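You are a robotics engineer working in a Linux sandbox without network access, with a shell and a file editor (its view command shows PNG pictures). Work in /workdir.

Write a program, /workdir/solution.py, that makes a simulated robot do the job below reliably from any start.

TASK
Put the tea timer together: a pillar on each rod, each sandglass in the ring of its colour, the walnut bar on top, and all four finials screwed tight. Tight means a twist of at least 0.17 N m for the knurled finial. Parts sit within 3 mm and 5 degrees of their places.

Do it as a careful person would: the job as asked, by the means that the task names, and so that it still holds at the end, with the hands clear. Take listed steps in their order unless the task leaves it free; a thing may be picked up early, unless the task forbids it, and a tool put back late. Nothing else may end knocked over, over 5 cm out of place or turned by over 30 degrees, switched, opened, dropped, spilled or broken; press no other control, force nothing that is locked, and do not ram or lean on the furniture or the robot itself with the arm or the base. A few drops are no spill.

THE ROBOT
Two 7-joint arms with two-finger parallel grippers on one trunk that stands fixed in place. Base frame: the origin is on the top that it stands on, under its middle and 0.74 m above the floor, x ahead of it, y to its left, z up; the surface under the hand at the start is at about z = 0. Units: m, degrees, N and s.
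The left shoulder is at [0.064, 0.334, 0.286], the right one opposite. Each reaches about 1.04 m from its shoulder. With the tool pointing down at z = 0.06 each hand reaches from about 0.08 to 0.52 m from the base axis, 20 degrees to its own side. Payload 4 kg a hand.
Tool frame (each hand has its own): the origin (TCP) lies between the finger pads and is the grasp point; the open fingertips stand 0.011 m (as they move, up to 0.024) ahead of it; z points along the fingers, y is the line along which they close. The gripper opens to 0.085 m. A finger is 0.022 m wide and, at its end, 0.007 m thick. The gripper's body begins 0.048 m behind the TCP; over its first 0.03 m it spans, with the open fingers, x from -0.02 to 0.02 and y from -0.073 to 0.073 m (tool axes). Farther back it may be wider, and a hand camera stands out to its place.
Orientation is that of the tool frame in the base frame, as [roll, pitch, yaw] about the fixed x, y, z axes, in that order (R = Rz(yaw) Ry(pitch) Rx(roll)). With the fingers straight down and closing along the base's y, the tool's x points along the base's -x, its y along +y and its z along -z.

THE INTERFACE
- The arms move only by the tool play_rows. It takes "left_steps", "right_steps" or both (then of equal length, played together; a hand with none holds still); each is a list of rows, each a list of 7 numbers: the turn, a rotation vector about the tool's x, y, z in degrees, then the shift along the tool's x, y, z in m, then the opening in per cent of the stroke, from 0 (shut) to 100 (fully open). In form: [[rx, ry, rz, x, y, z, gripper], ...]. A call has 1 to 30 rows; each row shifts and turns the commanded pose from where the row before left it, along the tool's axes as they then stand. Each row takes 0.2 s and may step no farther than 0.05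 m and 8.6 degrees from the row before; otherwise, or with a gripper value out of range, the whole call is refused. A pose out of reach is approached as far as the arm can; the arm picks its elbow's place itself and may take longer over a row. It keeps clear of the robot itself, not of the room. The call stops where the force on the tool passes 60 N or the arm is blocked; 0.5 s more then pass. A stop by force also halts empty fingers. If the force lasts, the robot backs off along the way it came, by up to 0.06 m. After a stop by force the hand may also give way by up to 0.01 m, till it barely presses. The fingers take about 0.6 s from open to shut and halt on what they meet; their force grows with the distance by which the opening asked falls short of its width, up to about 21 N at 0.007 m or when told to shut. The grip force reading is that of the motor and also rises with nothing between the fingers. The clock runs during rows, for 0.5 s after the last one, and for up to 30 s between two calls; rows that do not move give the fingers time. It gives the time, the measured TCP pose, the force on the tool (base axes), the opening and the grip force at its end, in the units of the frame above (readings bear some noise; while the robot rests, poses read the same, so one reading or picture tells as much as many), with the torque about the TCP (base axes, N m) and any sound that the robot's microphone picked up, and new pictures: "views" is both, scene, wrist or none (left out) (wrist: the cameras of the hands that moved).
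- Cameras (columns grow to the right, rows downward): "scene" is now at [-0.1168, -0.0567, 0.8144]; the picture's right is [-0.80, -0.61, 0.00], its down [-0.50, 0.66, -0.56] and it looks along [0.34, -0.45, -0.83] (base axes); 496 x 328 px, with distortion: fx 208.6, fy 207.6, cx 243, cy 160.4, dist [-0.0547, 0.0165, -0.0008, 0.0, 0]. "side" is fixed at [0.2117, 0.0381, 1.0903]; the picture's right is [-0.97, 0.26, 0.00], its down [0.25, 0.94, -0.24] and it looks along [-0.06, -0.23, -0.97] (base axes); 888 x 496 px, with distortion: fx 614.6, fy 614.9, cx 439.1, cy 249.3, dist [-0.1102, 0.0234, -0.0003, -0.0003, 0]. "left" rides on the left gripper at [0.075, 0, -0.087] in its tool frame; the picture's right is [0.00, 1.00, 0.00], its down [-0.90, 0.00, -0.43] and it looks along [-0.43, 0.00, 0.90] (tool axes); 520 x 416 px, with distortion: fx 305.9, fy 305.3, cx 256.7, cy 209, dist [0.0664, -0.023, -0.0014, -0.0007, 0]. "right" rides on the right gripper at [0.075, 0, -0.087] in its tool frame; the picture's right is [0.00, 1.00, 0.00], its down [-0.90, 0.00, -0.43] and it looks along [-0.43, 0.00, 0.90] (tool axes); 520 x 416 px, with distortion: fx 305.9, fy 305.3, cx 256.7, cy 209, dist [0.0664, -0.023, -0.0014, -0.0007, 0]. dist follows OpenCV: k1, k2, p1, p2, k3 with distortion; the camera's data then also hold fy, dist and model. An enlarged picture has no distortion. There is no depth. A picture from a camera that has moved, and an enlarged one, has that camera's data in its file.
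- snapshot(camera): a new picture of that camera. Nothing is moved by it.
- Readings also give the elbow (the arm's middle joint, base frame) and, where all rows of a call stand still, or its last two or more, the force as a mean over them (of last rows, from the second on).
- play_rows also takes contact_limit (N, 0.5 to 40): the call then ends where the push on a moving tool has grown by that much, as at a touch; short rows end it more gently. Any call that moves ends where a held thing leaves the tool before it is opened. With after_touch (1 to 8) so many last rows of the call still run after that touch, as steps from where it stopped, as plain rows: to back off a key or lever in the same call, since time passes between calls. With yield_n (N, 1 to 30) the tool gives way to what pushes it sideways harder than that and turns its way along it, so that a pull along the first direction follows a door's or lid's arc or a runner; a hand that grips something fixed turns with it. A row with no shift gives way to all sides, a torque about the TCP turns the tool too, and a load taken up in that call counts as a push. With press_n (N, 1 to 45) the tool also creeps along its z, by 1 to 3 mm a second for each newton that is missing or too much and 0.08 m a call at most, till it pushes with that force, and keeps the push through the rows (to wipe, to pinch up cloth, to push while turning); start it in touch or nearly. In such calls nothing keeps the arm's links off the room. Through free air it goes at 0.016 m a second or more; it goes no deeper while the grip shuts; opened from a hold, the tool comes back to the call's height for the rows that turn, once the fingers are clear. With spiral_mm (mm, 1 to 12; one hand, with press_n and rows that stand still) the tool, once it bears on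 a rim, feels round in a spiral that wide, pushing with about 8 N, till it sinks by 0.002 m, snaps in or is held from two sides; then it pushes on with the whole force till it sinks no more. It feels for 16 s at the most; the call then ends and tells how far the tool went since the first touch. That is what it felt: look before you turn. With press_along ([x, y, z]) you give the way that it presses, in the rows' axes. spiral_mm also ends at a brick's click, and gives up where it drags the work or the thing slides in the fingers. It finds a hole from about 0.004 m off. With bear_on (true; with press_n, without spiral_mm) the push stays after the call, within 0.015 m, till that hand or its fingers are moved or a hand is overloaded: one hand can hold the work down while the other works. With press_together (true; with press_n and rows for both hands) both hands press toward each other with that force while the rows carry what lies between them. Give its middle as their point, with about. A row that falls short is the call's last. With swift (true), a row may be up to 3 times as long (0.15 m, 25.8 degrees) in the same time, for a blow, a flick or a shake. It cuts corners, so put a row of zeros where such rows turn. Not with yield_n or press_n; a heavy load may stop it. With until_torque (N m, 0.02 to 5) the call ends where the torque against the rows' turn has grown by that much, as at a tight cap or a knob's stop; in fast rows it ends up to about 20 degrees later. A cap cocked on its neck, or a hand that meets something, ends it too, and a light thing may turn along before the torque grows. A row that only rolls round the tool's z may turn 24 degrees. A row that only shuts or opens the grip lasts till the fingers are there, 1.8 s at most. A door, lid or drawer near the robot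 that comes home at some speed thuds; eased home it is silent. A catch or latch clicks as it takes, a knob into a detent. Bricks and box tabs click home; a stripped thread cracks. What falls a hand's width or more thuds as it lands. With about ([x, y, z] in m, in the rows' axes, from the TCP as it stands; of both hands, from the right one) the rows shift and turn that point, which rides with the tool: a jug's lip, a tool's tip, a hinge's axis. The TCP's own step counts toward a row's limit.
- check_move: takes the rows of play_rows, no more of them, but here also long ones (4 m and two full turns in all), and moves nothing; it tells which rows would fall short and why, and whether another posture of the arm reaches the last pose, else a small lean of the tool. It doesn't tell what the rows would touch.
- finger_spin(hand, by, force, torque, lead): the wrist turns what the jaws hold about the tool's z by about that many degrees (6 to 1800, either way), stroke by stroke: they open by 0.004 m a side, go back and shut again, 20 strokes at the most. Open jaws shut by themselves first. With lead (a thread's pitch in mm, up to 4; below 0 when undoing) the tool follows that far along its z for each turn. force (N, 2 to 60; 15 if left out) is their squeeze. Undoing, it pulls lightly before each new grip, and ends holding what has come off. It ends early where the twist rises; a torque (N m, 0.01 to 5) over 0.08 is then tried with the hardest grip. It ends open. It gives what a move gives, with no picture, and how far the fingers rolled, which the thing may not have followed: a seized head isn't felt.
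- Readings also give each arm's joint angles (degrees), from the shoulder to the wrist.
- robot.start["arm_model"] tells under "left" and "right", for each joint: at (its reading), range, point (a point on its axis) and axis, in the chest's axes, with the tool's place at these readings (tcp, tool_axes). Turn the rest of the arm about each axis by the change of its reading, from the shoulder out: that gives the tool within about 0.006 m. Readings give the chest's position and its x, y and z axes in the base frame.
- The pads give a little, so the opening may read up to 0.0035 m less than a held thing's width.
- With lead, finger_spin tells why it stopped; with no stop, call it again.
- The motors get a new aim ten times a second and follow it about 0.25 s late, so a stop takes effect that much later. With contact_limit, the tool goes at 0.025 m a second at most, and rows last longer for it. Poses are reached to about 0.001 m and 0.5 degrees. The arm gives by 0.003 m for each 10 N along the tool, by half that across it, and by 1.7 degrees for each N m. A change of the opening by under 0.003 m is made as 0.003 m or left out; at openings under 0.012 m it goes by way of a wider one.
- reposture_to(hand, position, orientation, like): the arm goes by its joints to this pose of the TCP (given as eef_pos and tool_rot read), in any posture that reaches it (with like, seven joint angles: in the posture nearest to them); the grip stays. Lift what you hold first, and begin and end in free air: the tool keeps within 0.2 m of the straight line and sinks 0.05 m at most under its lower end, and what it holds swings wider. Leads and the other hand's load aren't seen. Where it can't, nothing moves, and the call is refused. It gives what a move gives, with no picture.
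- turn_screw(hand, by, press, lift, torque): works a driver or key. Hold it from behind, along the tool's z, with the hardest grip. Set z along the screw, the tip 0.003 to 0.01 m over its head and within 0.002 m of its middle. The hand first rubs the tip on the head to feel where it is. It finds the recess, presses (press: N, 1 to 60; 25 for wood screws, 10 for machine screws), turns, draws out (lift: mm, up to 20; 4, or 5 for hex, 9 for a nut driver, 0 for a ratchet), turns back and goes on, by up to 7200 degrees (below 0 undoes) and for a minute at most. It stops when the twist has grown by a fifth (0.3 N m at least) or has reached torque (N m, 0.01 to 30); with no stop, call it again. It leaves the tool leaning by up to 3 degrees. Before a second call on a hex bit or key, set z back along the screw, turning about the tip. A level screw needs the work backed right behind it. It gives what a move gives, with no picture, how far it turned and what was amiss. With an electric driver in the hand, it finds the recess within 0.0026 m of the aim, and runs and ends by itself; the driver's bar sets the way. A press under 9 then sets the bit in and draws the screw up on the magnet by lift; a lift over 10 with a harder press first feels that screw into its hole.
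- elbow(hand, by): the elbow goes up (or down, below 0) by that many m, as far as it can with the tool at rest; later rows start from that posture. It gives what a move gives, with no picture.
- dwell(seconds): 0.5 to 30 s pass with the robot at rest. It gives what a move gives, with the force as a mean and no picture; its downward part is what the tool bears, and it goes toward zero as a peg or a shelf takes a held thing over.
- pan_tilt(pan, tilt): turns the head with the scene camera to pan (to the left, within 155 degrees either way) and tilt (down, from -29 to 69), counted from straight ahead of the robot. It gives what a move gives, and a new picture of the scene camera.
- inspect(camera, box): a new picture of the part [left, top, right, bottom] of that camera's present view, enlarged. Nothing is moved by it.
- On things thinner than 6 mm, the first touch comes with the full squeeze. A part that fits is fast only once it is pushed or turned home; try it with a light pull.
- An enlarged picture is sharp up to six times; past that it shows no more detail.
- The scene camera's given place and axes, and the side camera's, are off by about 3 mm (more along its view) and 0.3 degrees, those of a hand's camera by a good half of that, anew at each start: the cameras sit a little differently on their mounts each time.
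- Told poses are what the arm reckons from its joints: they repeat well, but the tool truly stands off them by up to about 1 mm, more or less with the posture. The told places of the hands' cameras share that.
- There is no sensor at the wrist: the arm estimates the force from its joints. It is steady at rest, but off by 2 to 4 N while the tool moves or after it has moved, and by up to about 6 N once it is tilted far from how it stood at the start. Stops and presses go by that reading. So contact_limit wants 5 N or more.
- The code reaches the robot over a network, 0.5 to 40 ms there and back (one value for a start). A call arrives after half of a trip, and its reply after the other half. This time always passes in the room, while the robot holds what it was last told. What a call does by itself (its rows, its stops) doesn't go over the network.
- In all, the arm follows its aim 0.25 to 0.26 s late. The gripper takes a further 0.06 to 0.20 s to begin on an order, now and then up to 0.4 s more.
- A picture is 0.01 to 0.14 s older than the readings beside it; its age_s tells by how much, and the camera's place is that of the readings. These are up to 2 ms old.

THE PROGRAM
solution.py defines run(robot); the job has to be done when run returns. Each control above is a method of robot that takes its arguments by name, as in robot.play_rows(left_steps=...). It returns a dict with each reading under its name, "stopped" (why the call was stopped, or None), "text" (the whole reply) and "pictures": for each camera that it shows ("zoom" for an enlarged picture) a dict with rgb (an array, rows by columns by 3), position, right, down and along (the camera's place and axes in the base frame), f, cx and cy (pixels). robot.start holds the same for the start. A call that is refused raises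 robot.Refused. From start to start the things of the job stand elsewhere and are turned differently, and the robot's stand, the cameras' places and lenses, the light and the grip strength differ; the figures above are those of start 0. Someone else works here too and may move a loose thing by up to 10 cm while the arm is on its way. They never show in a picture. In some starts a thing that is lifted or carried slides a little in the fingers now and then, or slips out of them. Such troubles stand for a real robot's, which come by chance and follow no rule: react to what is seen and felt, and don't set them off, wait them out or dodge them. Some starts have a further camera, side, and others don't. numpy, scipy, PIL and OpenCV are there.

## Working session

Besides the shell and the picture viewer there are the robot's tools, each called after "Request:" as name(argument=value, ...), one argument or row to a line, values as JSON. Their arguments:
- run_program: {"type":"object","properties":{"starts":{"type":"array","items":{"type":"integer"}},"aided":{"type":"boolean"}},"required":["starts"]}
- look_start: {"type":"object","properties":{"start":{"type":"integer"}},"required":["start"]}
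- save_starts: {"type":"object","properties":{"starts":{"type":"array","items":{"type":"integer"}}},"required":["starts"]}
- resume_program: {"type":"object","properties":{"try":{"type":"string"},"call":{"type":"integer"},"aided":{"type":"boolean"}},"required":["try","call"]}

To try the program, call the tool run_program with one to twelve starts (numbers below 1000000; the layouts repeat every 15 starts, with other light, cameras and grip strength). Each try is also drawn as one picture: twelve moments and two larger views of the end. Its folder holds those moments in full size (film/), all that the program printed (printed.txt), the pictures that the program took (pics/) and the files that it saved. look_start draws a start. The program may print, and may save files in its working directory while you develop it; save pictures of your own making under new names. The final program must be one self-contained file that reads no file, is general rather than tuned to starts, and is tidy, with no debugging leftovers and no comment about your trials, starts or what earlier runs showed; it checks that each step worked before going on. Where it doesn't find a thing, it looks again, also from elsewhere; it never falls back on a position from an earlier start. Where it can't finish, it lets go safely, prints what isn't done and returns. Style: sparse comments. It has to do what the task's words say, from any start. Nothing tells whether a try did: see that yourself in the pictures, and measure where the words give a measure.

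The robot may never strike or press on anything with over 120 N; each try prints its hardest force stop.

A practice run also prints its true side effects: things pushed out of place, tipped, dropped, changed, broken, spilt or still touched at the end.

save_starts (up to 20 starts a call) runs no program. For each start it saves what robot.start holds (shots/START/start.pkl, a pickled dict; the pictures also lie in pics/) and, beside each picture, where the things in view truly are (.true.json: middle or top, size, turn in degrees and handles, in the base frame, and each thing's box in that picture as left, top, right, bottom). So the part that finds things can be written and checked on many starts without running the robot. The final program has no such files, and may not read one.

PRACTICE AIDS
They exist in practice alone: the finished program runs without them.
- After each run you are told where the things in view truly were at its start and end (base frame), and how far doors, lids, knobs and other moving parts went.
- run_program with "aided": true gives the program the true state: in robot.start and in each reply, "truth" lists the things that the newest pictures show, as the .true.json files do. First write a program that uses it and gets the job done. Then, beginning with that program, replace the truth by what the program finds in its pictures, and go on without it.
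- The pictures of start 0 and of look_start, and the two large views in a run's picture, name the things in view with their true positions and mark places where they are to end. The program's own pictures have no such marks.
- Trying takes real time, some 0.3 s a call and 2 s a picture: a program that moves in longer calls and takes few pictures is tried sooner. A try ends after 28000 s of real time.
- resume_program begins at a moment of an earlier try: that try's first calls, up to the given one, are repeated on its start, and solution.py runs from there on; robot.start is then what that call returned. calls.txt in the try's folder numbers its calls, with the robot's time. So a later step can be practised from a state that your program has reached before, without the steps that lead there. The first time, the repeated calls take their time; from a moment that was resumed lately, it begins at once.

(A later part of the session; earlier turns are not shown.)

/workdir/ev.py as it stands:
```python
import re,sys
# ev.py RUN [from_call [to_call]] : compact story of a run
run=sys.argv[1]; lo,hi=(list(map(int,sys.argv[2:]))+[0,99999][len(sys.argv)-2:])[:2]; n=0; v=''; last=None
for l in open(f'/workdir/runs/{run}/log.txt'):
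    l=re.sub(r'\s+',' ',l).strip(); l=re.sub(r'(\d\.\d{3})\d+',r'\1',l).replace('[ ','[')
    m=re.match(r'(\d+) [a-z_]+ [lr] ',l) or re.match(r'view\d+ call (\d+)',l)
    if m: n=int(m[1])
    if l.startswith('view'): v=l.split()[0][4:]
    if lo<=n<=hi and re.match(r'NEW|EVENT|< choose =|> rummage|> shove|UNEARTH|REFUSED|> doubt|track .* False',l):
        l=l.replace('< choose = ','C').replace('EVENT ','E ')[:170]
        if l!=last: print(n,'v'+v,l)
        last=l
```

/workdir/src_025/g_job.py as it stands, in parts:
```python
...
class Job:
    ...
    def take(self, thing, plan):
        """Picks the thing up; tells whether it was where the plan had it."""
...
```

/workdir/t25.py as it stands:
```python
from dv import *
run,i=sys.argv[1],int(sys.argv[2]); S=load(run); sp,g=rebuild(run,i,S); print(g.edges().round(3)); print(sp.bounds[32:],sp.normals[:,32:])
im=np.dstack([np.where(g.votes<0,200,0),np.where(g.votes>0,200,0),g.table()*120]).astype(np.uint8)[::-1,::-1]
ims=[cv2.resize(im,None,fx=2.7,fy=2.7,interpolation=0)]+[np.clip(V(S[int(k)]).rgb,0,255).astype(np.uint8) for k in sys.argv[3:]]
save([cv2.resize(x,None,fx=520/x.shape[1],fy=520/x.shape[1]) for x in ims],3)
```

```bash
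cd /workdir && grep -n "154\|force" runs/024_start45/log.txt | grep -i "stopp\|EVENT" | cut -c1-260 | head -12; grep -c "^ *view" runs/024_start45/log.txt
```

```text
115:    49 play_rows r 98.0 [0.3152, -0.3714, 0.1019] [179.8, 0.2, -7.5] F [0.0, -1.1, -0.1] T 0.12 gap 0.016 gf 42.7 {'contact_limit': 6.0} ["stopped in row 10 (right hand): the force on the tool changed by as much as was asked; the commanded pose now lies on
657:    238 play_rows r 565.1 [0.171, -0.2179, 0.2158] [-179.9, 47.2, 119.9] F [-0.5, -0.9, -1.7] T 0.18 gap 0.016 gf 42.5 {'contact_limit': 6.0} ["stopped in row 4 (right hand): the force on the tool changed by as much as was asked; the commanded pose now lie
658:    239 play_rows r 566.1 [0.171, -0.2178, 0.2157] [-179.9, 47.2, 119.9] F [-0.6, -0.5, -2.1] T 0.18 gap 0.016 gf 43.2 {'contact_limit': 6.0} ["stopped in row 2 (right hand): the force on the tool changed by as much as was asked; the commanded pose now lie
666:    243 play_rows r 569.4 [0.1709, -0.2179, 0.2156] [-179.9, 47.2, 120.0] F [1.1, -1.6, -0.7] T -0.11 gap 0.016 gf 42.8 {'contact_limit': 6.0} ["stopped in row 4 (right hand): the force on the tool changed by as much as was asked; the commanded pose now li
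667:    244 play_rows r 570.4 [0.1709, -0.2177, 0.2157] [-179.9, 47.2, 120.0] F [0.9, -2.3, -0.7] T 0.02 gap 0.016 gf 42.7 {'contact_limit': 6.0} ["stopped in row 2 (right hand): the force on the tool changed by as much as was asked; the commanded pose now lie
672:    246 play_rows r 581.4 [0.1727, -0.2151, 0.2049] [-177.9, 47.2, 122.0] F [0.5, -2.1, -1.7] T 0.02 gap 0.016 gf 43.1 {'contact_limit': 6.0} ["stopped in row 2 (right hand): the force on the tool changed by as much as was asked; the commanded pose now lie
673:    247 play_rows r 582.4 [0.1728, -0.2152, 0.2049] [-177.9, 47.2, 122.0] F [0.4, -1.9, -1.3] T 0.02 gap 0.016 gf 42.7 {'contact_limit': 6.0} ["stopped in row 2 (right hand): the force on the tool changed by as much as was asked; the commanded pose now lie
682:    251 play_rows r 586.3 [0.171, -0.2176, 0.2159] [179.8, 44.1, 119.9] F [0.0, -1.3, -1.0] T 0.1 gap 0.016 gf 42.3 {'contact_limit': 6.0} ["stopped in row 4 (right hand): the force on the tool changed by as much as was asked; the commanded pose now lies o
683:    252 play_rows r 587.3 [0.1709, -0.2174, 0.2159] [179.8, 44.1, 119.9] F [-0.7, -1.4, -1.0] T 0.19 gap 0.016 gf 43.3 {'contact_limit': 6.0} ["stopped in row 2 (right hand): the force on the tool changed by as much as was asked; the commanded pose now lie
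688:    254 play_rows r 594.7 [0.1724, -0.2166, 0.2056] [-179.4, 44.9, 119.6] F [0.1, -1.3, -1.9] T 0.15 gap 0.016 gf 42.7 {'contact_limit': 6.0} ["stopped in row 2 (right hand): the force on the tool changed by as much as was asked; the commanded pose now lie
689:    255 play_rows r 595.7 [0.1725, -0.2167, 0.2054] [-179.4, 44.9, 119.6] F [0.0, -1.3, -2.1] T 0.07 gap 0.016 gf 42.3 {'contact_limit': 6.0} ["stopped in row 2 (right hand): the force on the tool changed by as much as was asked; the commanded pose now lie
700:    262 play_rows r 601.6 [0.1711, -0.2173, 0.216] [179.6, 42.7, 119.8] F [-0.3, -1.1, -1.2] T 0.09 gap 0.016 gf 43.1 {'contact_limit': 6.0} ["stopped in row 4 (right hand): the force on the tool changed by as much as was asked; the commanded pose now lies
377
```

```bash
cd /workdir; grep -n "passed\|blocked\|154" runs/024_start45/log.txt | grep -i "stopped" | cut -c1-330 | head -6; python3 ev.py 024_start45 | cut -c1-170 | head -70
```

```text
3117:    1144 reposture_to r 3228.3 [0.46, 0.0911, 0.2308] [-171.1, -51.1, 116.7] F [0.5, -1.6, 0.6] T 0.12 gap 0.0399 gf 0.0  ['stops so far: 1, the hardest at 154 N', 'stopped (right hand): the force on the tool passed its limit at 154 N (the readings are from after the stop); the commanded pose is now the measured one'] [21.6
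3118:  < approach raised Trouble('stopped (right hand): the force on the tool passed its limit at 154 N (the readings are from after the stop); the commanded pose is now the measured one')
3119:  EVENT Trouble stopped (right hand): the force on the tool passed its limit at 154 N (the readings are from after the stop); 
3120:< take raised Trouble('stopped (right hand): the force on the tool passed its limit at 154 N (the readings are from after the stop); the commanded pose is now the measured one')
3121:> recover(stopped (right hand): the force on the tool passed its limit at 154 N (the readings are from after the stop); the commanded pose is now the measured one)
3159:    1164 reposture_to r 3250.6 [0.4547, 0.0934, 0.2111] [-178.7, -27.3, 122.5] F [1.1, -0.3, 2.4] T -0.08 gap 0.0399 gf 0.1  ['stops so far: 2, the hardest at 154 N', 'stopped (right hand): the force on the tool passed its limit at 60 N (the readings are from after the stop); the commanded pose is now the measured one'] [32
1 v0 NEW <base [0.253 -0.305 -0. ] tilt 0.0 yaw -45.1 sc 0.85/1.00>
1 v0 NEW <holder [0.128 -0.154 0. ] tilt 0.0 yaw 48.9 sc 0.88/1.00>
1 v0 NEW <walnut bar [0.485 -0.441 0.014 ] tilt 0.0 yaw 126.7 sc 0.88/1.00>
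1 v0 NEW <rest [0.485 -0.441 0. ] tilt 0.0 yaw 126.7 sc 0.00/0.00>
1 v0 NEW <green sandglass [0.139 -0.027 0. ] tilt 0.0 yaw -0.0 sc 0.78/1.00>
1 v0 NEW <yellow sandglass [-0.078 -0.227 0. ] tilt 0.0 yaw -0.0 sc 0.71/1.00>
1 v0 NEW <red sandglass [0.031 -0.123 0. ] tilt 0.0 yaw -0.0 sc 0.76/1.00>
1 v0 NEW <pillar [0.072 -0.220 0.012 ] tilt 0.7 yaw 48.9 sc 0.48/0.73>
1 v0 NEW <pillar [0.186 -0.089 0.012 ] tilt 0.2 yaw 48.9 sc 0.35/0.75>
1 v0 NEW <pillar [0.111 -0.177 0.012 ] tilt 1.3 yaw 48.9 sc 0.34/0.73>
1 v0 NEW <pillar [0.148 -0.132 0.012 ] tilt 0.2 yaw 48.9 sc 0.33/0.73>
1 v0 NEW <finial [0.308 -0.592 -0. ] tilt 0.0 yaw -0.0 sc 0.77/1.00>
1 v0 NEW <finial [0.332 -0.532 -0. ] tilt 0.0 yaw 0.0 sc 0.74/1.00>
1 v0 NEW <finial [0.268 -0.463 -0. ] tilt 0.0 yaw 0.0 sc 0.74/1.00>
1 v0 NEW <finial [0.439 -0.579 0. ] tilt 0.0 yaw -0.0 sc 0.73/1.00>
29 v9 C(<pillar [0.180 -0.090 0.012 ] tilt 0.2 yaw 48.9 sc 0.35/0.75>, plan(right,cost 0.8,lean 0), slot(pillar,0.09), None) [2.7s]
54 v17 C(<pillar [0.146 -0.133 0.012 ] tilt 0.3 yaw 48.9 sc 0.33/0.73>, plan(left,cost 1.0,lean 0), slot(pillar,-0.03), None) [2.2s]
70 v20 E INJECT pillar 0.08 [0.17 -0.2 0.24]
70 v20 E Trouble the pillar slipped out of the fingers
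84 v24 > rummage([0.174 -0.195 0. ], 4)
94 v27 UNEARTH pillar [25, 26, 27] [0.174 -0.195 0. ] YES sc 0.67 tilt 0 true [0.151, -0.146, 0.075] tilt 0 yaw -45.0 err [1. 0. -0.]
94 v27 C(<pillar [0.151 -0.145 0.032 ] tilt 0.0 yaw 68.4 sc 0.67/0.92>, plan(left,cost 1.1,lean 0), slot(pillar,-0.09), None) [2.8s]
108 v30 E INJECT pillar 0.3 [0.17 -0.21 0.24]
108 v30 E Trouble the pillar slipped out of the fingers
122 v34 > rummage([0.173 -0.208 0. ], 4)
128 v37 UNEARTH pillar [35, 36, 37] [0.174 -0.208 0. ] YES sc 0.59 tilt 90 true [0.178, -0.125, 0.039] tilt 90 yaw -8.0 err [0. -0. 1.]
128 v37 C(<pillar [0.172 -0.167 0.04 ] tilt 90.0 yaw -8.5 sc 0.59/1.00>, plan(left,cost 6.8,lean 40), slot(pillar,-0.09), None) [1.8s]
141 v39 E INJECT pillar lift [0.18 -0.11 0.19]
141 v39 E Trouble the pillar slipped out of the fingers
155 v43 > rummage([0.177 -0.123 0. ], 4)
162 v46 UNEARTH pillar [44, 45, 46] [0.177 -0.124 0. ] no sc 0.26 tilt 153 true [0.108, -0.178, 0.055] tilt 0 yaw -41.0 err [76. 85. -18.]
164 v47 UNEARTH pillar [44, 45, 46, 47] [0.177 -0.124 0. ] no sc 0.29 tilt 15 true [0.108, -0.178, 0.055] tilt 0 yaw -41.0 err [9. -3. 18.]
164 v47 > rummage([0.126 -0.156 -0. ], 4)
174 v50 UNEARTH pillar [48, 49, 50] [0.127 -0.157 -0. ] no sc 0.26 tilt 2 true [0.069, -0.222, 0.055] tilt 0 yaw -41.0 err [5. -1. 5.]
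176 v51 UNEARTH pillar [48, 49, 50, 51] [0.127 -0.157 -0. ] no sc 0.23 tilt 7 true [0.069, -0.222, 0.055] tilt 0 yaw -41.0 err [8. -0. 5.]
176 v51 > rummage([0.252 -0.306 0. ], 4)
182 v54 UNEARTH pillar [52, 53, 54] [0.253 -0.306 0. ] no sc 0.36 tilt 91 true [0.069, -0.222, 0.055] tilt 0 yaw -41.0 err [43. -4. -29.]
185 v55 UNEARTH pillar [52, 53, 54, 55] [0.253 -0.306 0. ] no sc 0.37 tilt 2 true [0.108, -0.178, 0.055] tilt 0 yaw -41.0 err [8. -2. 3.]
185 v55 > rummage([0.267 -0.443 0.043 ], 4)
192 v58 UNEARTH pillar [56, 57, 58] [0.268 -0.444 0.043] no sc 0.26 tilt 18 true [0.314, -0.371, 0.067] tilt 0 yaw -109.0 err [1. -205. -7.]
194 v59 UNEARTH pillar [56, 57, 58, 59] [0.268 -0.444 0.043] no sc 0.23 tilt 20 true [0.314, -0.371, 0.067] tilt 0 yaw -109.0 err [-1. -206. -13.]
194 v59 > rummage([0.485 -0.441 0. ], 4)
200 v62 UNEARTH pillar [60, 61, 62] [0.485 -0.441 0. ] no sc 0.15 tilt 58 true [0.646, -0.341, 0.008] tilt 90 yaw -26.0 err [-26. -257. 13.]
202 v63 UNEARTH pillar [60, 61, 62, 63] [0.485 -0.441 0. ] no sc 0.25 tilt 66 true [0.646, -0.341, 0.008] tilt 90 yaw -26.0 err [4. -249. -1.]
202 v63 > rummage([0.648 -0.341 0.008 ], 4)
211 v66 UNEARTH pillar [64, 65, 66] [0.648 -0.342 0.008] YES sc 0.67 tilt 90 true [0.646, -0.341, 0.008] tilt 90 yaw -26.0 err [1. -2. -0.]
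211 v66 C(<pillar [0.666 -0.304 0.008 ] tilt 90.0 yaw 153.8 sc 0.67/1.00>, plan(right,cost 1.9,lean 50), slot(pillar,-0.09), None)
222 v69 E gauge pillar True [0.5 0.5 2. ] [-0. 7. -0.]
239 v72 E jam pillar 107.5
244 v73 E jam pillar 107.4
245 v73 E spiral
247 v73 E jam pillar 96.6
249 v74 E gauge pillar True [-3.7 -0.8 2.2] [0. -3. -0.]
252 v74 E jam pillar 107.1
253 v74 E spiral
255 v74 E jam pillar 96.6
263 v75 E jam pillar 107.1
264 v75 E spiral
266 v75 E jam pillar 93.5
266 v75 E Trouble the pillar would not go into its place
293 v82 > rummage([0.257 -0.177 0.043 ], 4)
299 v85 UNEARTH pillar [83, 84, 85] [0.257 -0.178 0.043] YES sc 0.54 tilt 0 true [0.258, -0.177, 0.043] tilt 180 yaw -13.0 err [-1. -0. 0.]
299 v85 C(<pillar [0.257 -0.177 0. ] tilt 0.0 yaw -89.5 sc 0.54/1.00>, plan(left,cost 1.1,lean 0), slot(pillar,-0.09), None) [3.1s]
311 v87 E INJECT pillar lift [0.26 -0.18 0.24]
311 v87 E Trouble the pillar slipped out of the fingers
325 v91 > rummage([0.350 -0.105 0.008 ], 4)
331 v94 UNEARTH pillar [92, 93, 94] [0.35 -0.106 0.008] YES sc 0.66 tilt 90 true [0.35, -0.106, 0.008] tilt 90 yaw 8.0 err [0. 0. -0.]
331 v94 C(<pillar [0.355 -0.148 0.008 ] tilt 90.0 yaw -172.7 sc 0.66/1.00>, plan(left,cost 1.7,lean 50), slot(pillar,-0.09), None)
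353 v99 E gauge pillar True [-0.1 0.3 3.3] [-0. -2. 0.]
358 v100 E jam pillar 107.6Traceback (most recent call last):
  File "/workdir/ev.py", line 11, in <module>
    if l!=last: print(n,'v'+v,l)
                ~~~~~^^^^^^^^^^^
BrokenPipeError: [Errno 32] Broken pipe
```

```bash
cd /workdir && python3 ev.py 024_start45 1050 1150 2>/dev/null | cut -c1-170 | tail -14; python3 t25.py 024_start45 350 0 348 349 350 351
```

```text
1082 v338 UNEARTH pillar [335, 336, 337, 338] [0.393 0.211 0.008] no sc 0.33 tilt 87 true [0.714, -0.116, 0.008] tilt 90 yaw 19.0 err [-292. 299. -3.]
1082 v338 > rummage([0.426 -0.544 0.043 ], 4)
1088 v341 UNEARTH pillar [339, 340, 341] [0.427 -0.544 0.043] YES sc 0.41 tilt 83 true [0.314, -0.371, 0.067] tilt 0 yaw -109.0 err [245. -308. -60.]
1088 v341 > shove(<pillar [0.531 -0.711 0.001] tilt 83.1 yaw 7.9 sc 0.41/1.00>)
1088 v341 E GIVEUP no way was found to bring a pillar to its place
1088 v341 C(<green sandglass [0.135 -0.030 -0. ] tilt 0.0 yaw -0.0 sc 0.78/1.00>, plan(left,cost 0.2,lean 0), slot(glass,-0.06), None)
1102 v344 E INJECT green sandglass 0.08 [0.16 -0.11 0.25]
1102 v344 E Trouble the green sandglass slipped out of the fingers
1116 v348 > rummage([0.332 0.221 0.014 ], 4)
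1122 v351 UNEARTH green sandglass [349, 350, 351] [0.332 0.221 0.014] YES sc 0.56 tilt 90 true [0.359, 0.244, 0.014] tilt 90 yaw 45.0 err [1. 0. -0.]
1122 v351 C(<green sandglass [0.326 0.278 0.014 ] tilt 90.0 yaw 43.7 sc 0.56/1.00>, plan(left,cost 7.2,lean 30), None, [0.42 -0.02 0. ]) [4.7s]
1127 v352 E Trouble the left hand met something on its way
1140 v356 C(<green sandglass [0.325 0.277 0.014 ] tilt 90.0 yaw 44.8 sc 0.56/1.00>, plan(right,cost 12.8,lean 60), slot(glass,-0.06), None) [1.0s]
1144 v356 E Trouble stopped (right hand): the force on the tool passed its limit at 154 N (the readings are from after the stop);
[[ 0.827  0.562  1.164]
 [-0.969 -0.248  0.303]
 [-0.707 -0.707  0.233]
 [ 0.635 -0.773  0.879]]
[1.1644 0.8793] [[ 0.8275  0.6347]
 [ 0.5615 -0.7727]]
```

View /workdir/pics/a.png

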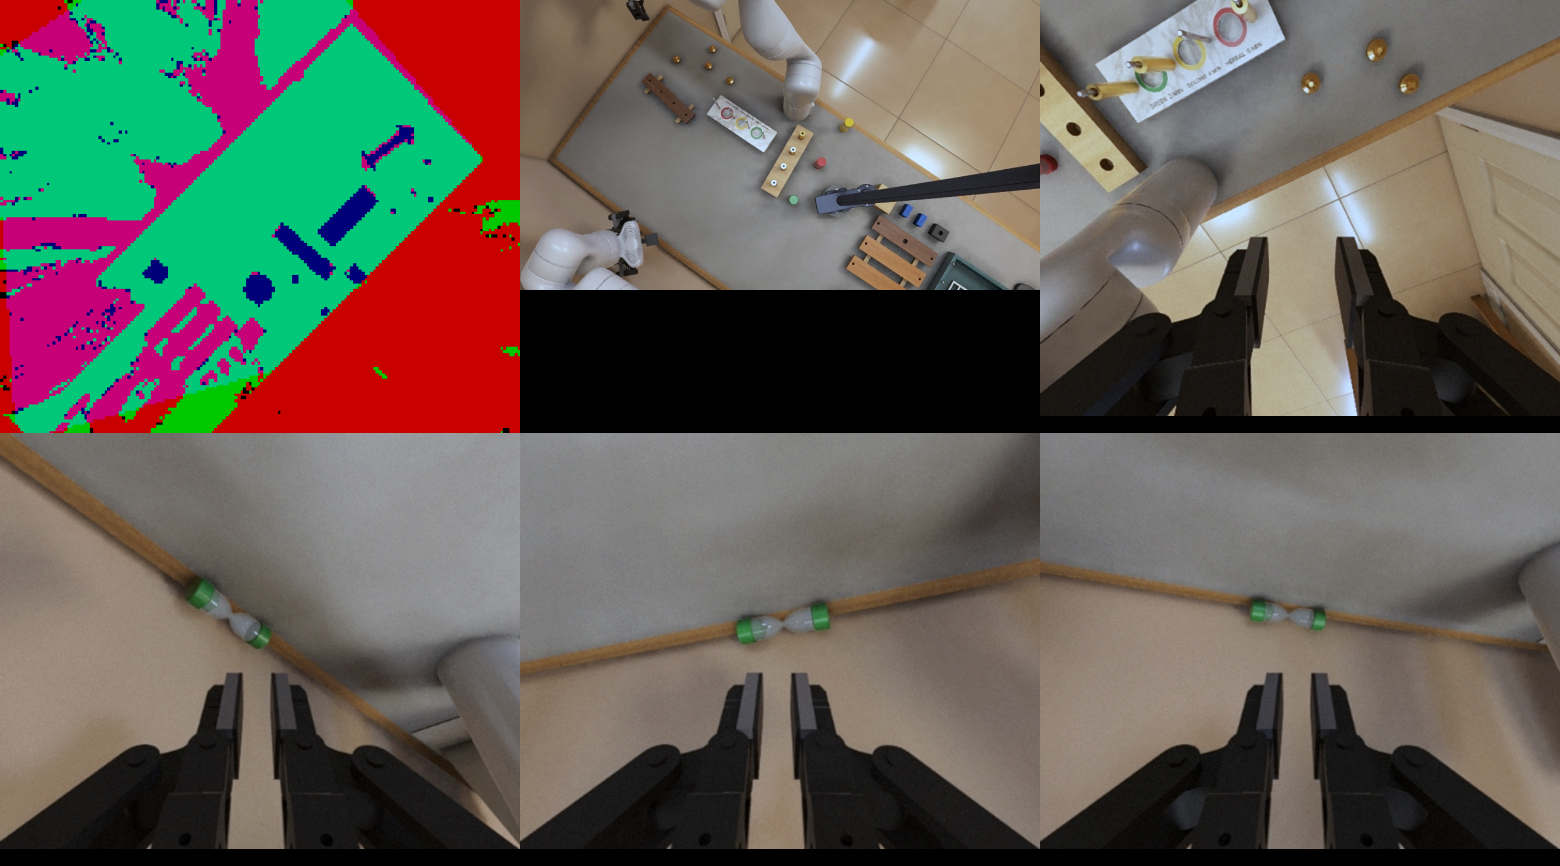

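```bash
cd /workdir && for r in runs/019_start2? runs/023_start* runs/024_start*; do python3 - $r <<'E'
import sys,re
L=[l.strip() for l in open(sys.argv[1]+'/log.txt') if 'EVENT' in l or l.strip().startswith('> take(')]
out=[];n=0;prev=''
for l in L:
    if l.startswith('> take'): n+=1
    if 'slipped' in l and 'INJECT' not in prev: out.append(f"{n}:{l.split('the ')[1].split(' slipped')[0]}")
    prev=l
print(sys.argv[1][5:],n,out)
E
done; python3 ev.py 024_start46 2>/dev/null | grep -v "UNEARTH.* no \|NEW\|rummage" | cut -c1-190 | tail -32
```

```text
019_start20 26 []
019_start21 21 []
019_start22 17 ['1:pillar', '5:pillar']
019_start24 22 []
019_start25 15 ['2:pillar', '12:walnut bar']
019_start26 13 []
019_start27 17 ['7:pillar', '17:pillar']
019_start29 14 ['4:pillar']
023_start30 12 []
023_start31 15 []
023_start32 12 []
023_start33 14 []
023_start34 5 ['3:pillar']
023_start35 12 []
023_start36 13 []
023_start37 13 []
023_start38 14 ['11:finial']
023_start39 14 []
023_start40 12 []
023_start41 16 ['1:pillar', '3:pillar', '4:pillar']
024_start42 25 []
024_start43 20 []
024_start44 22 []
024_start45 17 []
024_start46 7 []
024_start47 32 []
024_start49 18 []
024_start54 22 ['4:pillar']
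1020 v267 track base False sc 0.58/0.64 at [0.159 0.005 0. ] d [0. 0. 0.] tilt 0.0 yaw -90.03
1041 v273 UNEARTH yellow sandglass [271, 272, 273] [0.116 -0.072 0. ] YES sc 0.56 tilt 90 true [0.135, -0.025, 0.037] tilt 90 yaw 158.0 err [-1. -1. 1.]
1041 v273 > shove(<yellow sandglass [0.152 0.018 0.038 ] tilt 90.0 yaw -21.8 sc 0.56/1.00>)
1050 v274 track base False sc 0.58/0.65 at [0.159 0.004 0. ] d [0. 0. 0.] tilt 0.0 yaw -90.04
1069 v280 UNEARTH yellow sandglass [278, 279, 280] [0.116 -0.072 0. ] YES sc 0.59 tilt 90 true [0.135, -0.025, 0.037] tilt 90 yaw 158.0 err [-1. -0. 1.]
1069 v280 > shove(<yellow sandglass [0.116 -0.069 0.038 ] tilt 90.0 yaw -21.9 sc 0.59/1.00>)
1078 v281 track base False sc 0.58/0.64 at [0.159 0.004 0. ] d [0. 0. 0.] tilt 0.0 yaw -90.04
1097 v287 UNEARTH yellow sandglass [285, 286, 287] [0.116 -0.072 0. ] YES sc 0.60 tilt 90 true [0.135, -0.025, 0.037] tilt 90 yaw 158.0 err [-0. -0. 1.]
1097 v287 > shove(<yellow sandglass [0.116 -0.069 0.038 ] tilt 90.0 yaw 158.0 sc 0.60/1.00>)
1106 v288 track base False sc 0.58/0.64 at [0.159 0.004 0. ] d [0. 0. 0.] tilt 0.0 yaw -90.02
1125 v294 UNEARTH yellow sandglass [292, 293, 294] [0.116 -0.072 0. ] YES sc 0.60 tilt 90 true [0.135, -0.025, 0.037] tilt 90 yaw 158.0 err [-1. -0. 1.]
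1125 v294 > shove(<yellow sandglass [0.116 -0.069 0.038 ] tilt 90.0 yaw -21.9 sc 0.60/1.00>)
1134 v295 track base False sc 0.58/0.64 at [0.159 0.004 0. ] d [0. 0. 0.] tilt 0.0 yaw -90.06
1153 v301 UNEARTH yellow sandglass [299, 300, 301] [0.116 -0.072 0. ] YES sc 0.60 tilt 90 true [0.135, -0.025, 0.037] tilt 90 yaw 158.0 err [-1. -0. 1.]
1153 v301 > shove(<yellow sandglass [0.116 -0.069 0.038 ] tilt 90.0 yaw 158.4 sc 0.60/0.58>)
1162 v302 track base False sc 0.59/0.64 at [0.159 0.004 0. ] d [0. 0. 0.] tilt 0.0 yaw -90.06
1181 v308 UNEARTH yellow sandglass [306, 307, 308] [0.116 -0.072 0. ] YES sc 0.60 tilt 90 true [0.135, -0.025, 0.037] tilt 90 yaw 158.0 err [-1. -0. 1.]
1181 v308 > shove(<yellow sandglass [0.152 0.018 0.038 ] tilt 90.0 yaw 158.0 sc 0.60/1.00>)
1190 v309 track base False sc 0.58/0.64 at [0.159 0.004 0. ] d [0. 0. 0.] tilt 0.0 yaw -90.00
1209 v315 UNEARTH yellow sandglass [313, 314, 315] [0.116 -0.072 0. ] YES sc 0.60 tilt 90 true [0.135, -0.025, 0.037] tilt 90 yaw 158.0 err [-1. -0. 1.]
1209 v315 > shove(<yellow sandglass [0.152 0.018 0.038 ] tilt 90.0 yaw 158.1 sc 0.60/1.00>)
1218 v316 track base False sc 0.58/0.64 at [0.159 0.004 0. ] d [0. 0. 0.] tilt 0.0 yaw -90.07
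1237 v322 UNEARTH yellow sandglass [320, 321, 322] [0.116 -0.072 0. ] YES sc 0.59 tilt 90 true [0.135, -0.025, 0.037] tilt 90 yaw 158.0 err [-0. -0. 1.]
1237 v322 > shove(<yellow sandglass [0.152 0.018 0.038 ] tilt 90.0 yaw 158.1 sc 0.59/1.00>)
1246 v323 track base False sc 0.58/0.64 at [0.159 0.005 0. ] d [0. 0. 0.] tilt 0.0 yaw -90.07
1265 v329 UNEARTH yellow sandglass [327, 328, 329] [0.116 -0.072 0. ] YES sc 0.60 tilt 90 true [0.135, -0.025, 0.037] tilt 90 yaw 158.0 err [-1. -0. 1.]
1265 v329 > shove(<yellow sandglass [0.151 0.018 0.038 ] tilt 90.0 yaw -21.5 sc 0.60/0.57>)
1274 v330 track base False sc 0.58/0.64 at [0.159 0.005 0. ] d [0. 0. 0.] tilt 0.0 yaw -90.07
1293 v336 UNEARTH yellow sandglass [334, 335, 336] [0.116 -0.072 0. ] YES sc 0.59 tilt 90 true [0.135, -0.025, 0.037] tilt 90 yaw 158.0 err [-0. -0. 1.]
1293 v336 > shove(<yellow sandglass [0.116 -0.069 0.038 ] tilt 90.0 yaw 158.0 sc 0.59/1.00>)
1302 v337 track base False sc 0.58/0.64 at [0.159 0.004 0. ] d [0. 0. 0.] tilt 0.0 yaw -90.06
1322 v343 UNEARTH yellow sandglass [341, 342, 343] [0.116 -0.072 0. ] YES sc 0.59 tilt 90 true [0.135, -0.025, 0.037] tilt 90 yaw 158.0 err [-1. -0. 1.]
```

```bash
cd /workdir && python3 ev.py 024_start54 2>/dev/null | grep -v "UNEARTH.* no \|NEW\|rummage" | cut -c1-175 | grep -v "lean 0), slot" | head -60; cat t22.py; cat t24.py
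```

```text
13 v3 track finial False sc 0.21/1.00 at [0.629 -0.431 -0. ] d [0. 0. 0.] tilt 0.0
48 v13 E INJECT pillar 0.56 [0.16 0.01 0.24]
48 v13 E Trouble the pillar slipped out of the fingers
50 v14 track finial False sc 0.26/1.00 at [0.629 -0.431 -0. ] d [0. 0. 0.] tilt 0.0
68 v20 UNEARTH pillar [18, 19, 20] [0.038 0.038 0.008] YES sc 0.58 tilt 90 true [0.039, 0.038, 0.008] tilt 90 yaw -129.0 err [-1. 0. -0.]
68 v20 > shove(<pillar [0.004 0.065 0.008 ] tilt 90.0 yaw 50.6 sc 0.58/0.73>)
93 v27 > shove(<pillar [0.004 0.065 0.008 ] tilt 90.0 yaw 50.6 sc 0.58/0.73>)
103 v29 E Trouble the pillar slipped out of the fingers
106 v30 track finial False sc 0.24/1.00 at [0.629 -0.431 -0. ] d [0. 0. 0.] tilt 0.0
116 v31 track yellow sandglass False sc 0.30/0.69 at [0.035 0.248 -0. ] d [0. 0. 0.] tilt 0.0
118 v33 > shove(<pillar [0.005 0.065 0.008 ] tilt 90.0 yaw 50.4 sc 0.58/0.73>)
128 v36 E gauge pillar True [4.1 -0.6 14.6] [0. 3. -0.]
131 v36 E INJECT pillar 0.23 [0.12 0.07 0.24]
131 v36 E Trouble the pillar slipped out of the fingers
133 v37 track finial False sc 0.24/1.00 at [0.629 -0.431 -0. ] d [0. 0. 0.] tilt 0.0
133 v37 track pillar False sc 0.38/0.81 at [0.004 0.065 0.008 ] d [0. 0. 0.] tilt 90.0
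152 v43 UNEARTH pillar [41, 42, 43] [0.151 0.031 0.008] YES sc 0.72 tilt 90 true [0.151, 0.031, 0.008] tilt 90 yaw 94.0 err [0. -0. -0.]
152 v43 > shove(<pillar [0.005 0.065 0.008 ] tilt 90.0 yaw 50.7 sc 0.58/0.73>)
163 v45 E INJECT pillar lift [0.23 0.15 0.24]
163 v45 E Trouble the pillar slipped out of the fingers
165 v46 track finial False sc 0.26/1.00 at [0.629 -0.431 -0. ] d [0. 0. 0.] tilt 0.0
165 v46 track pillar False sc 0.38/0.80 at [0.005 0.065 0.008 ] d [0. 0. 0.] tilt 90.0
165 v46 track pillar False sc 0.40/0.82 at [0.193 0.033 0.008 ] d [0. 0. 0.] tilt 90.0
183 v52 UNEARTH pillar [50, 51, 52] [0.329 0.072 0.008] YES sc 0.62 tilt 90 true [0.33, 0.072, 0.008] tilt 90 yaw -144.0 err [-0. 0. -0.]
183 v52 > shove(<pillar [0.003 0.066 0.008 ] tilt 90.0 yaw 50.8 sc 0.58/0.73>)
183 v52 C(<pillar [0.304 0.106 0.008 ] tilt 90.0 yaw 36.1 sc 0.62/1.00>, plan(right,cost 2.2,lean 40), slot(pillar,0.09), None) [3.4s]
210 v58 E jam pillar 52.9
221 v60 > shove(<pillar [0.003 0.066 0.008 ] tilt 90.0 yaw 51.0 sc 0.58/0.73>)
231 v61 track finial False sc 0.25/1.00 at [0.629 -0.431 -0. ] d [0. 0. 0.] tilt 0.0
249 v67 UNEARTH pillar [65, 66, 67] [0.057 0.023 0. ] YES sc 0.73 tilt 90 true [0.04, 0.036, 0.008] tilt 90 yaw -129.0 err [0. 1. -0.]
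249 v67 > shove(<pillar [0.194 0.033 0.008 ] tilt 90.0 yaw -86.3 sc 0.72/1.00>)
258 v68 track finial False sc 0.25/1.00 at [0.629 -0.431 -0. ] d [0. 0. 0.] tilt 0.0
258 v68 track pillar False sc 0.34/0.82 at [0.006 0.063 0.008 ] d [0. 0. 0.] tilt 90.0
276 v74 UNEARTH pillar [72, 73, 74] [0.2 0.031 0.043] YES sc 0.67 tilt 90 true [0.202, 0.027, 0.008] tilt 90 yaw 90.0 err [-1. 1. -0.]
276 v74 > shove(<pillar [0.006 0.064 0.008 ] tilt 90.0 yaw -128.6 sc 0.73/0.86>)
276 v74 C(<pillar [0.244 0.028 0.008 ] tilt 90.0 yaw -89.5 sc 0.67/0.83>, plan(left,cost 2.2,lean 40), slot(pillar,0.03), None) [2.0s]
287 v77 E gauge pillar True [3.3 0.2 2.7] [0. 3. -0.]
304 v80 E jam pillar 110.1
309 v81 E jam pillar 110.2
310 v81 E spiral
316 v83 > shove(<pillar [0.005 0.063 0.008 ] tilt 90.0 yaw -128.4 sc 0.73/0.86>)
326 v84 track finial False sc 0.23/1.00 at [0.629 -0.431 -0. ] d [0. 0. 0.] tilt 0.0
344 v90 UNEARTH pillar [88, 89, 90] [0.059 0.021 0. ] YES sc 0.75 tilt 90 true [0.043, 0.035, 0.008] tilt 90 yaw -127.0 err [-0. 0. -0.]
344 v90 > shove(<pillar [0.008 0.061 0.008 ] tilt 90.0 yaw -127.4 sc 0.75/0.84>)
353 v91 track finial False sc 0.21/1.00 at [0.629 -0.431 -0. ] d [0. 0. 0.] tilt 0.0
371 v97 UNEARTH pillar [95, 96, 97] [0.063 0.02 0. ] YES sc 0.74 tilt 90 true [0.045, 0.033, 0.008] tilt 90 yaw -126.0 err [0. 1. -0.]
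371 v97 > shove(<pillar [0.010 0.059 0.008 ] tilt 90.0 yaw -126.3 sc 0.74/0.86>)
380 v98 track finial False sc 0.18/1.00 at [0.629 -0.431 -0. ] d [0. 0. 0.] tilt 0.0
398 v104 UNEARTH pillar [102, 103, 104] [0.065 0.019 0. ] YES sc 0.75 tilt 90 true [0.048, 0.032, 0.008] tilt 90 yaw -126.0 err [-0. -0. -0.]
398 v104 > shove(<pillar [0.012 0.057 0.008 ] tilt 90.0 yaw -125.7 sc 0.75/0.84>)
407 v105 track finial False sc 0.17/1.00 at [0.629 -0.431 -0. ] d [0. 0. 0.] tilt 0.0
427 v111 UNEARTH pillar [109, 110, 111] [0.068 0.017 0. ] YES sc 0.71 tilt 90 true [0.051, 0.03, 0.008] tilt 90 yaw -126.0 err [-1. 0. -0.]
427 v111 > shove(<pillar [0.014 0.055 0.008 ] tilt 90.0 yaw 54.9 sc 0.71/0.80>)
436 v112 track finial False sc 0.24/1.00 at [0.629 -0.431 -0. ] d [0. 0. 0.] tilt 0.0
456 v118 UNEARTH pillar [116, 117, 118] [0.07 0.016 0. ] YES sc 0.70 tilt 90 true [0.054, 0.028, 0.008] tilt 90 yaw -126.0 err [-1. 0. -0.]
456 v118 > shove(<pillar [0.018 0.052 0.008 ] tilt 90.0 yaw -125.3 sc 0.70/0.80>)
465 v119 track finial False sc 0.22/1.00 at [0.629 -0.431 -0. ] d [0. 0. 0.] tilt 0.0
484 v125 UNEARTH pillar [123, 124, 125] [0.073 0.014 0. ] YES sc 0.72 tilt 90 true [0.056, 0.026, 0.008] tilt 90 yaw -126.0 err [-1. -0. -0.]
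484 v125 > shove(<pillar [0.020 0.051 0.008 ] tilt 90.0 yaw 54.4 sc 0.72/0.74>)
493 v126 track finial False sc 0.23/1.00 at [0.629 -0.431 -0. ] d [0. 0. 0.] tilt 0.0
from dv import *
# feasibility of fallen parts: t22.py run kind n
run,kind,N=sys.argv[1],sys.argv[2],int(sys.argv[3]); S=load(run); i=[k for k,x in enumerate(S) if x['tag']=='take'][0]
sp,g=rebuild(run,i,S); del S; base=[t for t in sp.things if t.kind=='base'][0]; rng=np.random.default_rng(1)
J=Job.__new__(Job); J.space=sp; J.base=base; J.eyes=Eyes.__new__(Eyes); J.eyes.ground=g; J.eyes.space=sp
slots=[Slot("pillar","",(x,0,SLAB[2]),1) for x in RODS]+[Slot("glass",h,(x,0,.018),1) for h,x in RINGS.items()]+[Slot("bar","",(0,0,BAR_SEAT),1)]+[Slot("finial","",(x,0,THREAD_START),1) for x in RODS]
orig=[(t,t.pose) for t in sp.things]; known=sp.known; out=[]
class D:
    def grip(s,*a): pass
def app(arm,stop): raise KeyError(round(stop.cost),round(float(np.linalg.norm(stop.poses[-1]-stop.poses[2]))*100))
J.drive=D(); J.approach=app
for n in range(N):
    for t,p in orig: t.pose=p
    free=[t for t,_ in orig]; mine=[s for s in slots if s.kind==kind]; last=mine[rng.integers(len(mine))]
    for s in slots[:slots.index(mine[-1])+1]:
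        t=[t for t in free if (t.kind,t.colour)==(s.kind,s.colour)][0]; free.remove(t)
        if s is last: me=t
        else: t.pose=J.goal(s)
    sol=sp.solids([me])+TRUNK_SOLIDS+[cylinder(frame(a.shoulder*[1,1,0]),.048,.3) for a in sp.arms]; home=me.at
    while True:
        p=(home+rng.uniform()*(J.goal(last)[:3,3]-home)+rng.normal(size=3)*.04)*[1,1,0]
        tilt=rng.choice(TILTS[kind][1:] if kind!='bar' else [0]); me.pose=frame(p+(WIDTH[kind]/2 if tilt else .0065)*UP-.002*(tilt>2)*UP,turn(2,rng.uniform(0,6.3))@turn(1,tilt))@frame(-HEIGHT[kind]/2*UP)
        if sp.thing_gap(balls_of(me),sol)>0 and g.holds(me,.02): break
    way=me.pose[:3,1]*.001; touch=''
    for _ in range(int(rng.uniform(0,120))*(tilt>0)):
        me.pose=shifted(me.pose,way)
        if not g.holds(me,.02): break
        if sp.thing_gap(balls_of(me),sol)<0.0005: touch='T'; break
    sp.known=known; sp.fence(sp.things,g.edges()); t0=time.time(); c=J.choose([me],[last])
    if c: r=('direct' if c[2] else 'relay%d'%np.degrees(np.arccos(c[3][2,2].round(3))))+f'{c[1].cost:5.1f}'
    else:
        r='NONE'
        for sure in (True,False):
            try: J.shove(me,sure)
            except KeyError as e: r=f'SHOVE{"" if sure else "?"} {e}'; break
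        r+=str(me.middle[:2].round(2))
    out.append(f'{touch}{r} {time.time()-t0:.0f}s')
print(run,kind,' | '.join(out))
from dv import *
# what would the job do with the fallen part: t24.py run view
run,i=sys.argv[1],int(sys.argv[2]); sp,g=rebuild(run,i); base=[t for t in sp.things if t.kind=='base'][0]
J=Job.__new__(Job); J.space=sp; J.base=base; J.eyes=Eyes.__new__(Eyes); J.eyes.ground=g; J.eyes.space=sp
for t in sp.things:
    if t.kind in WIDTH and t.upright and abs(apply(inverse(base.pose),t.at)[1])<.004 and t.at[2]>.01: t.support=base
me=[t for t in sp.things if not t.upright][0]; pose=me.pose=shifted(me.pose,np.array([float(x) for x in sys.argv[3:]] or 0)); t0=time.time()
for arm,stop,way in list(sp.shoves(me)):
    me.pose=shifted(pose,way); q=sp.transfers(me,[me.pose],20)[0]; print(arm.name,way.round(3),round(stop.cost,1),q and round(q.cost,1),g.holds(me,.04))
me.pose=pose; c=J.set_aside(me); print(c and (c[0].name,c[1].cost,c[3][:3,3]),time.time()-t0)
```

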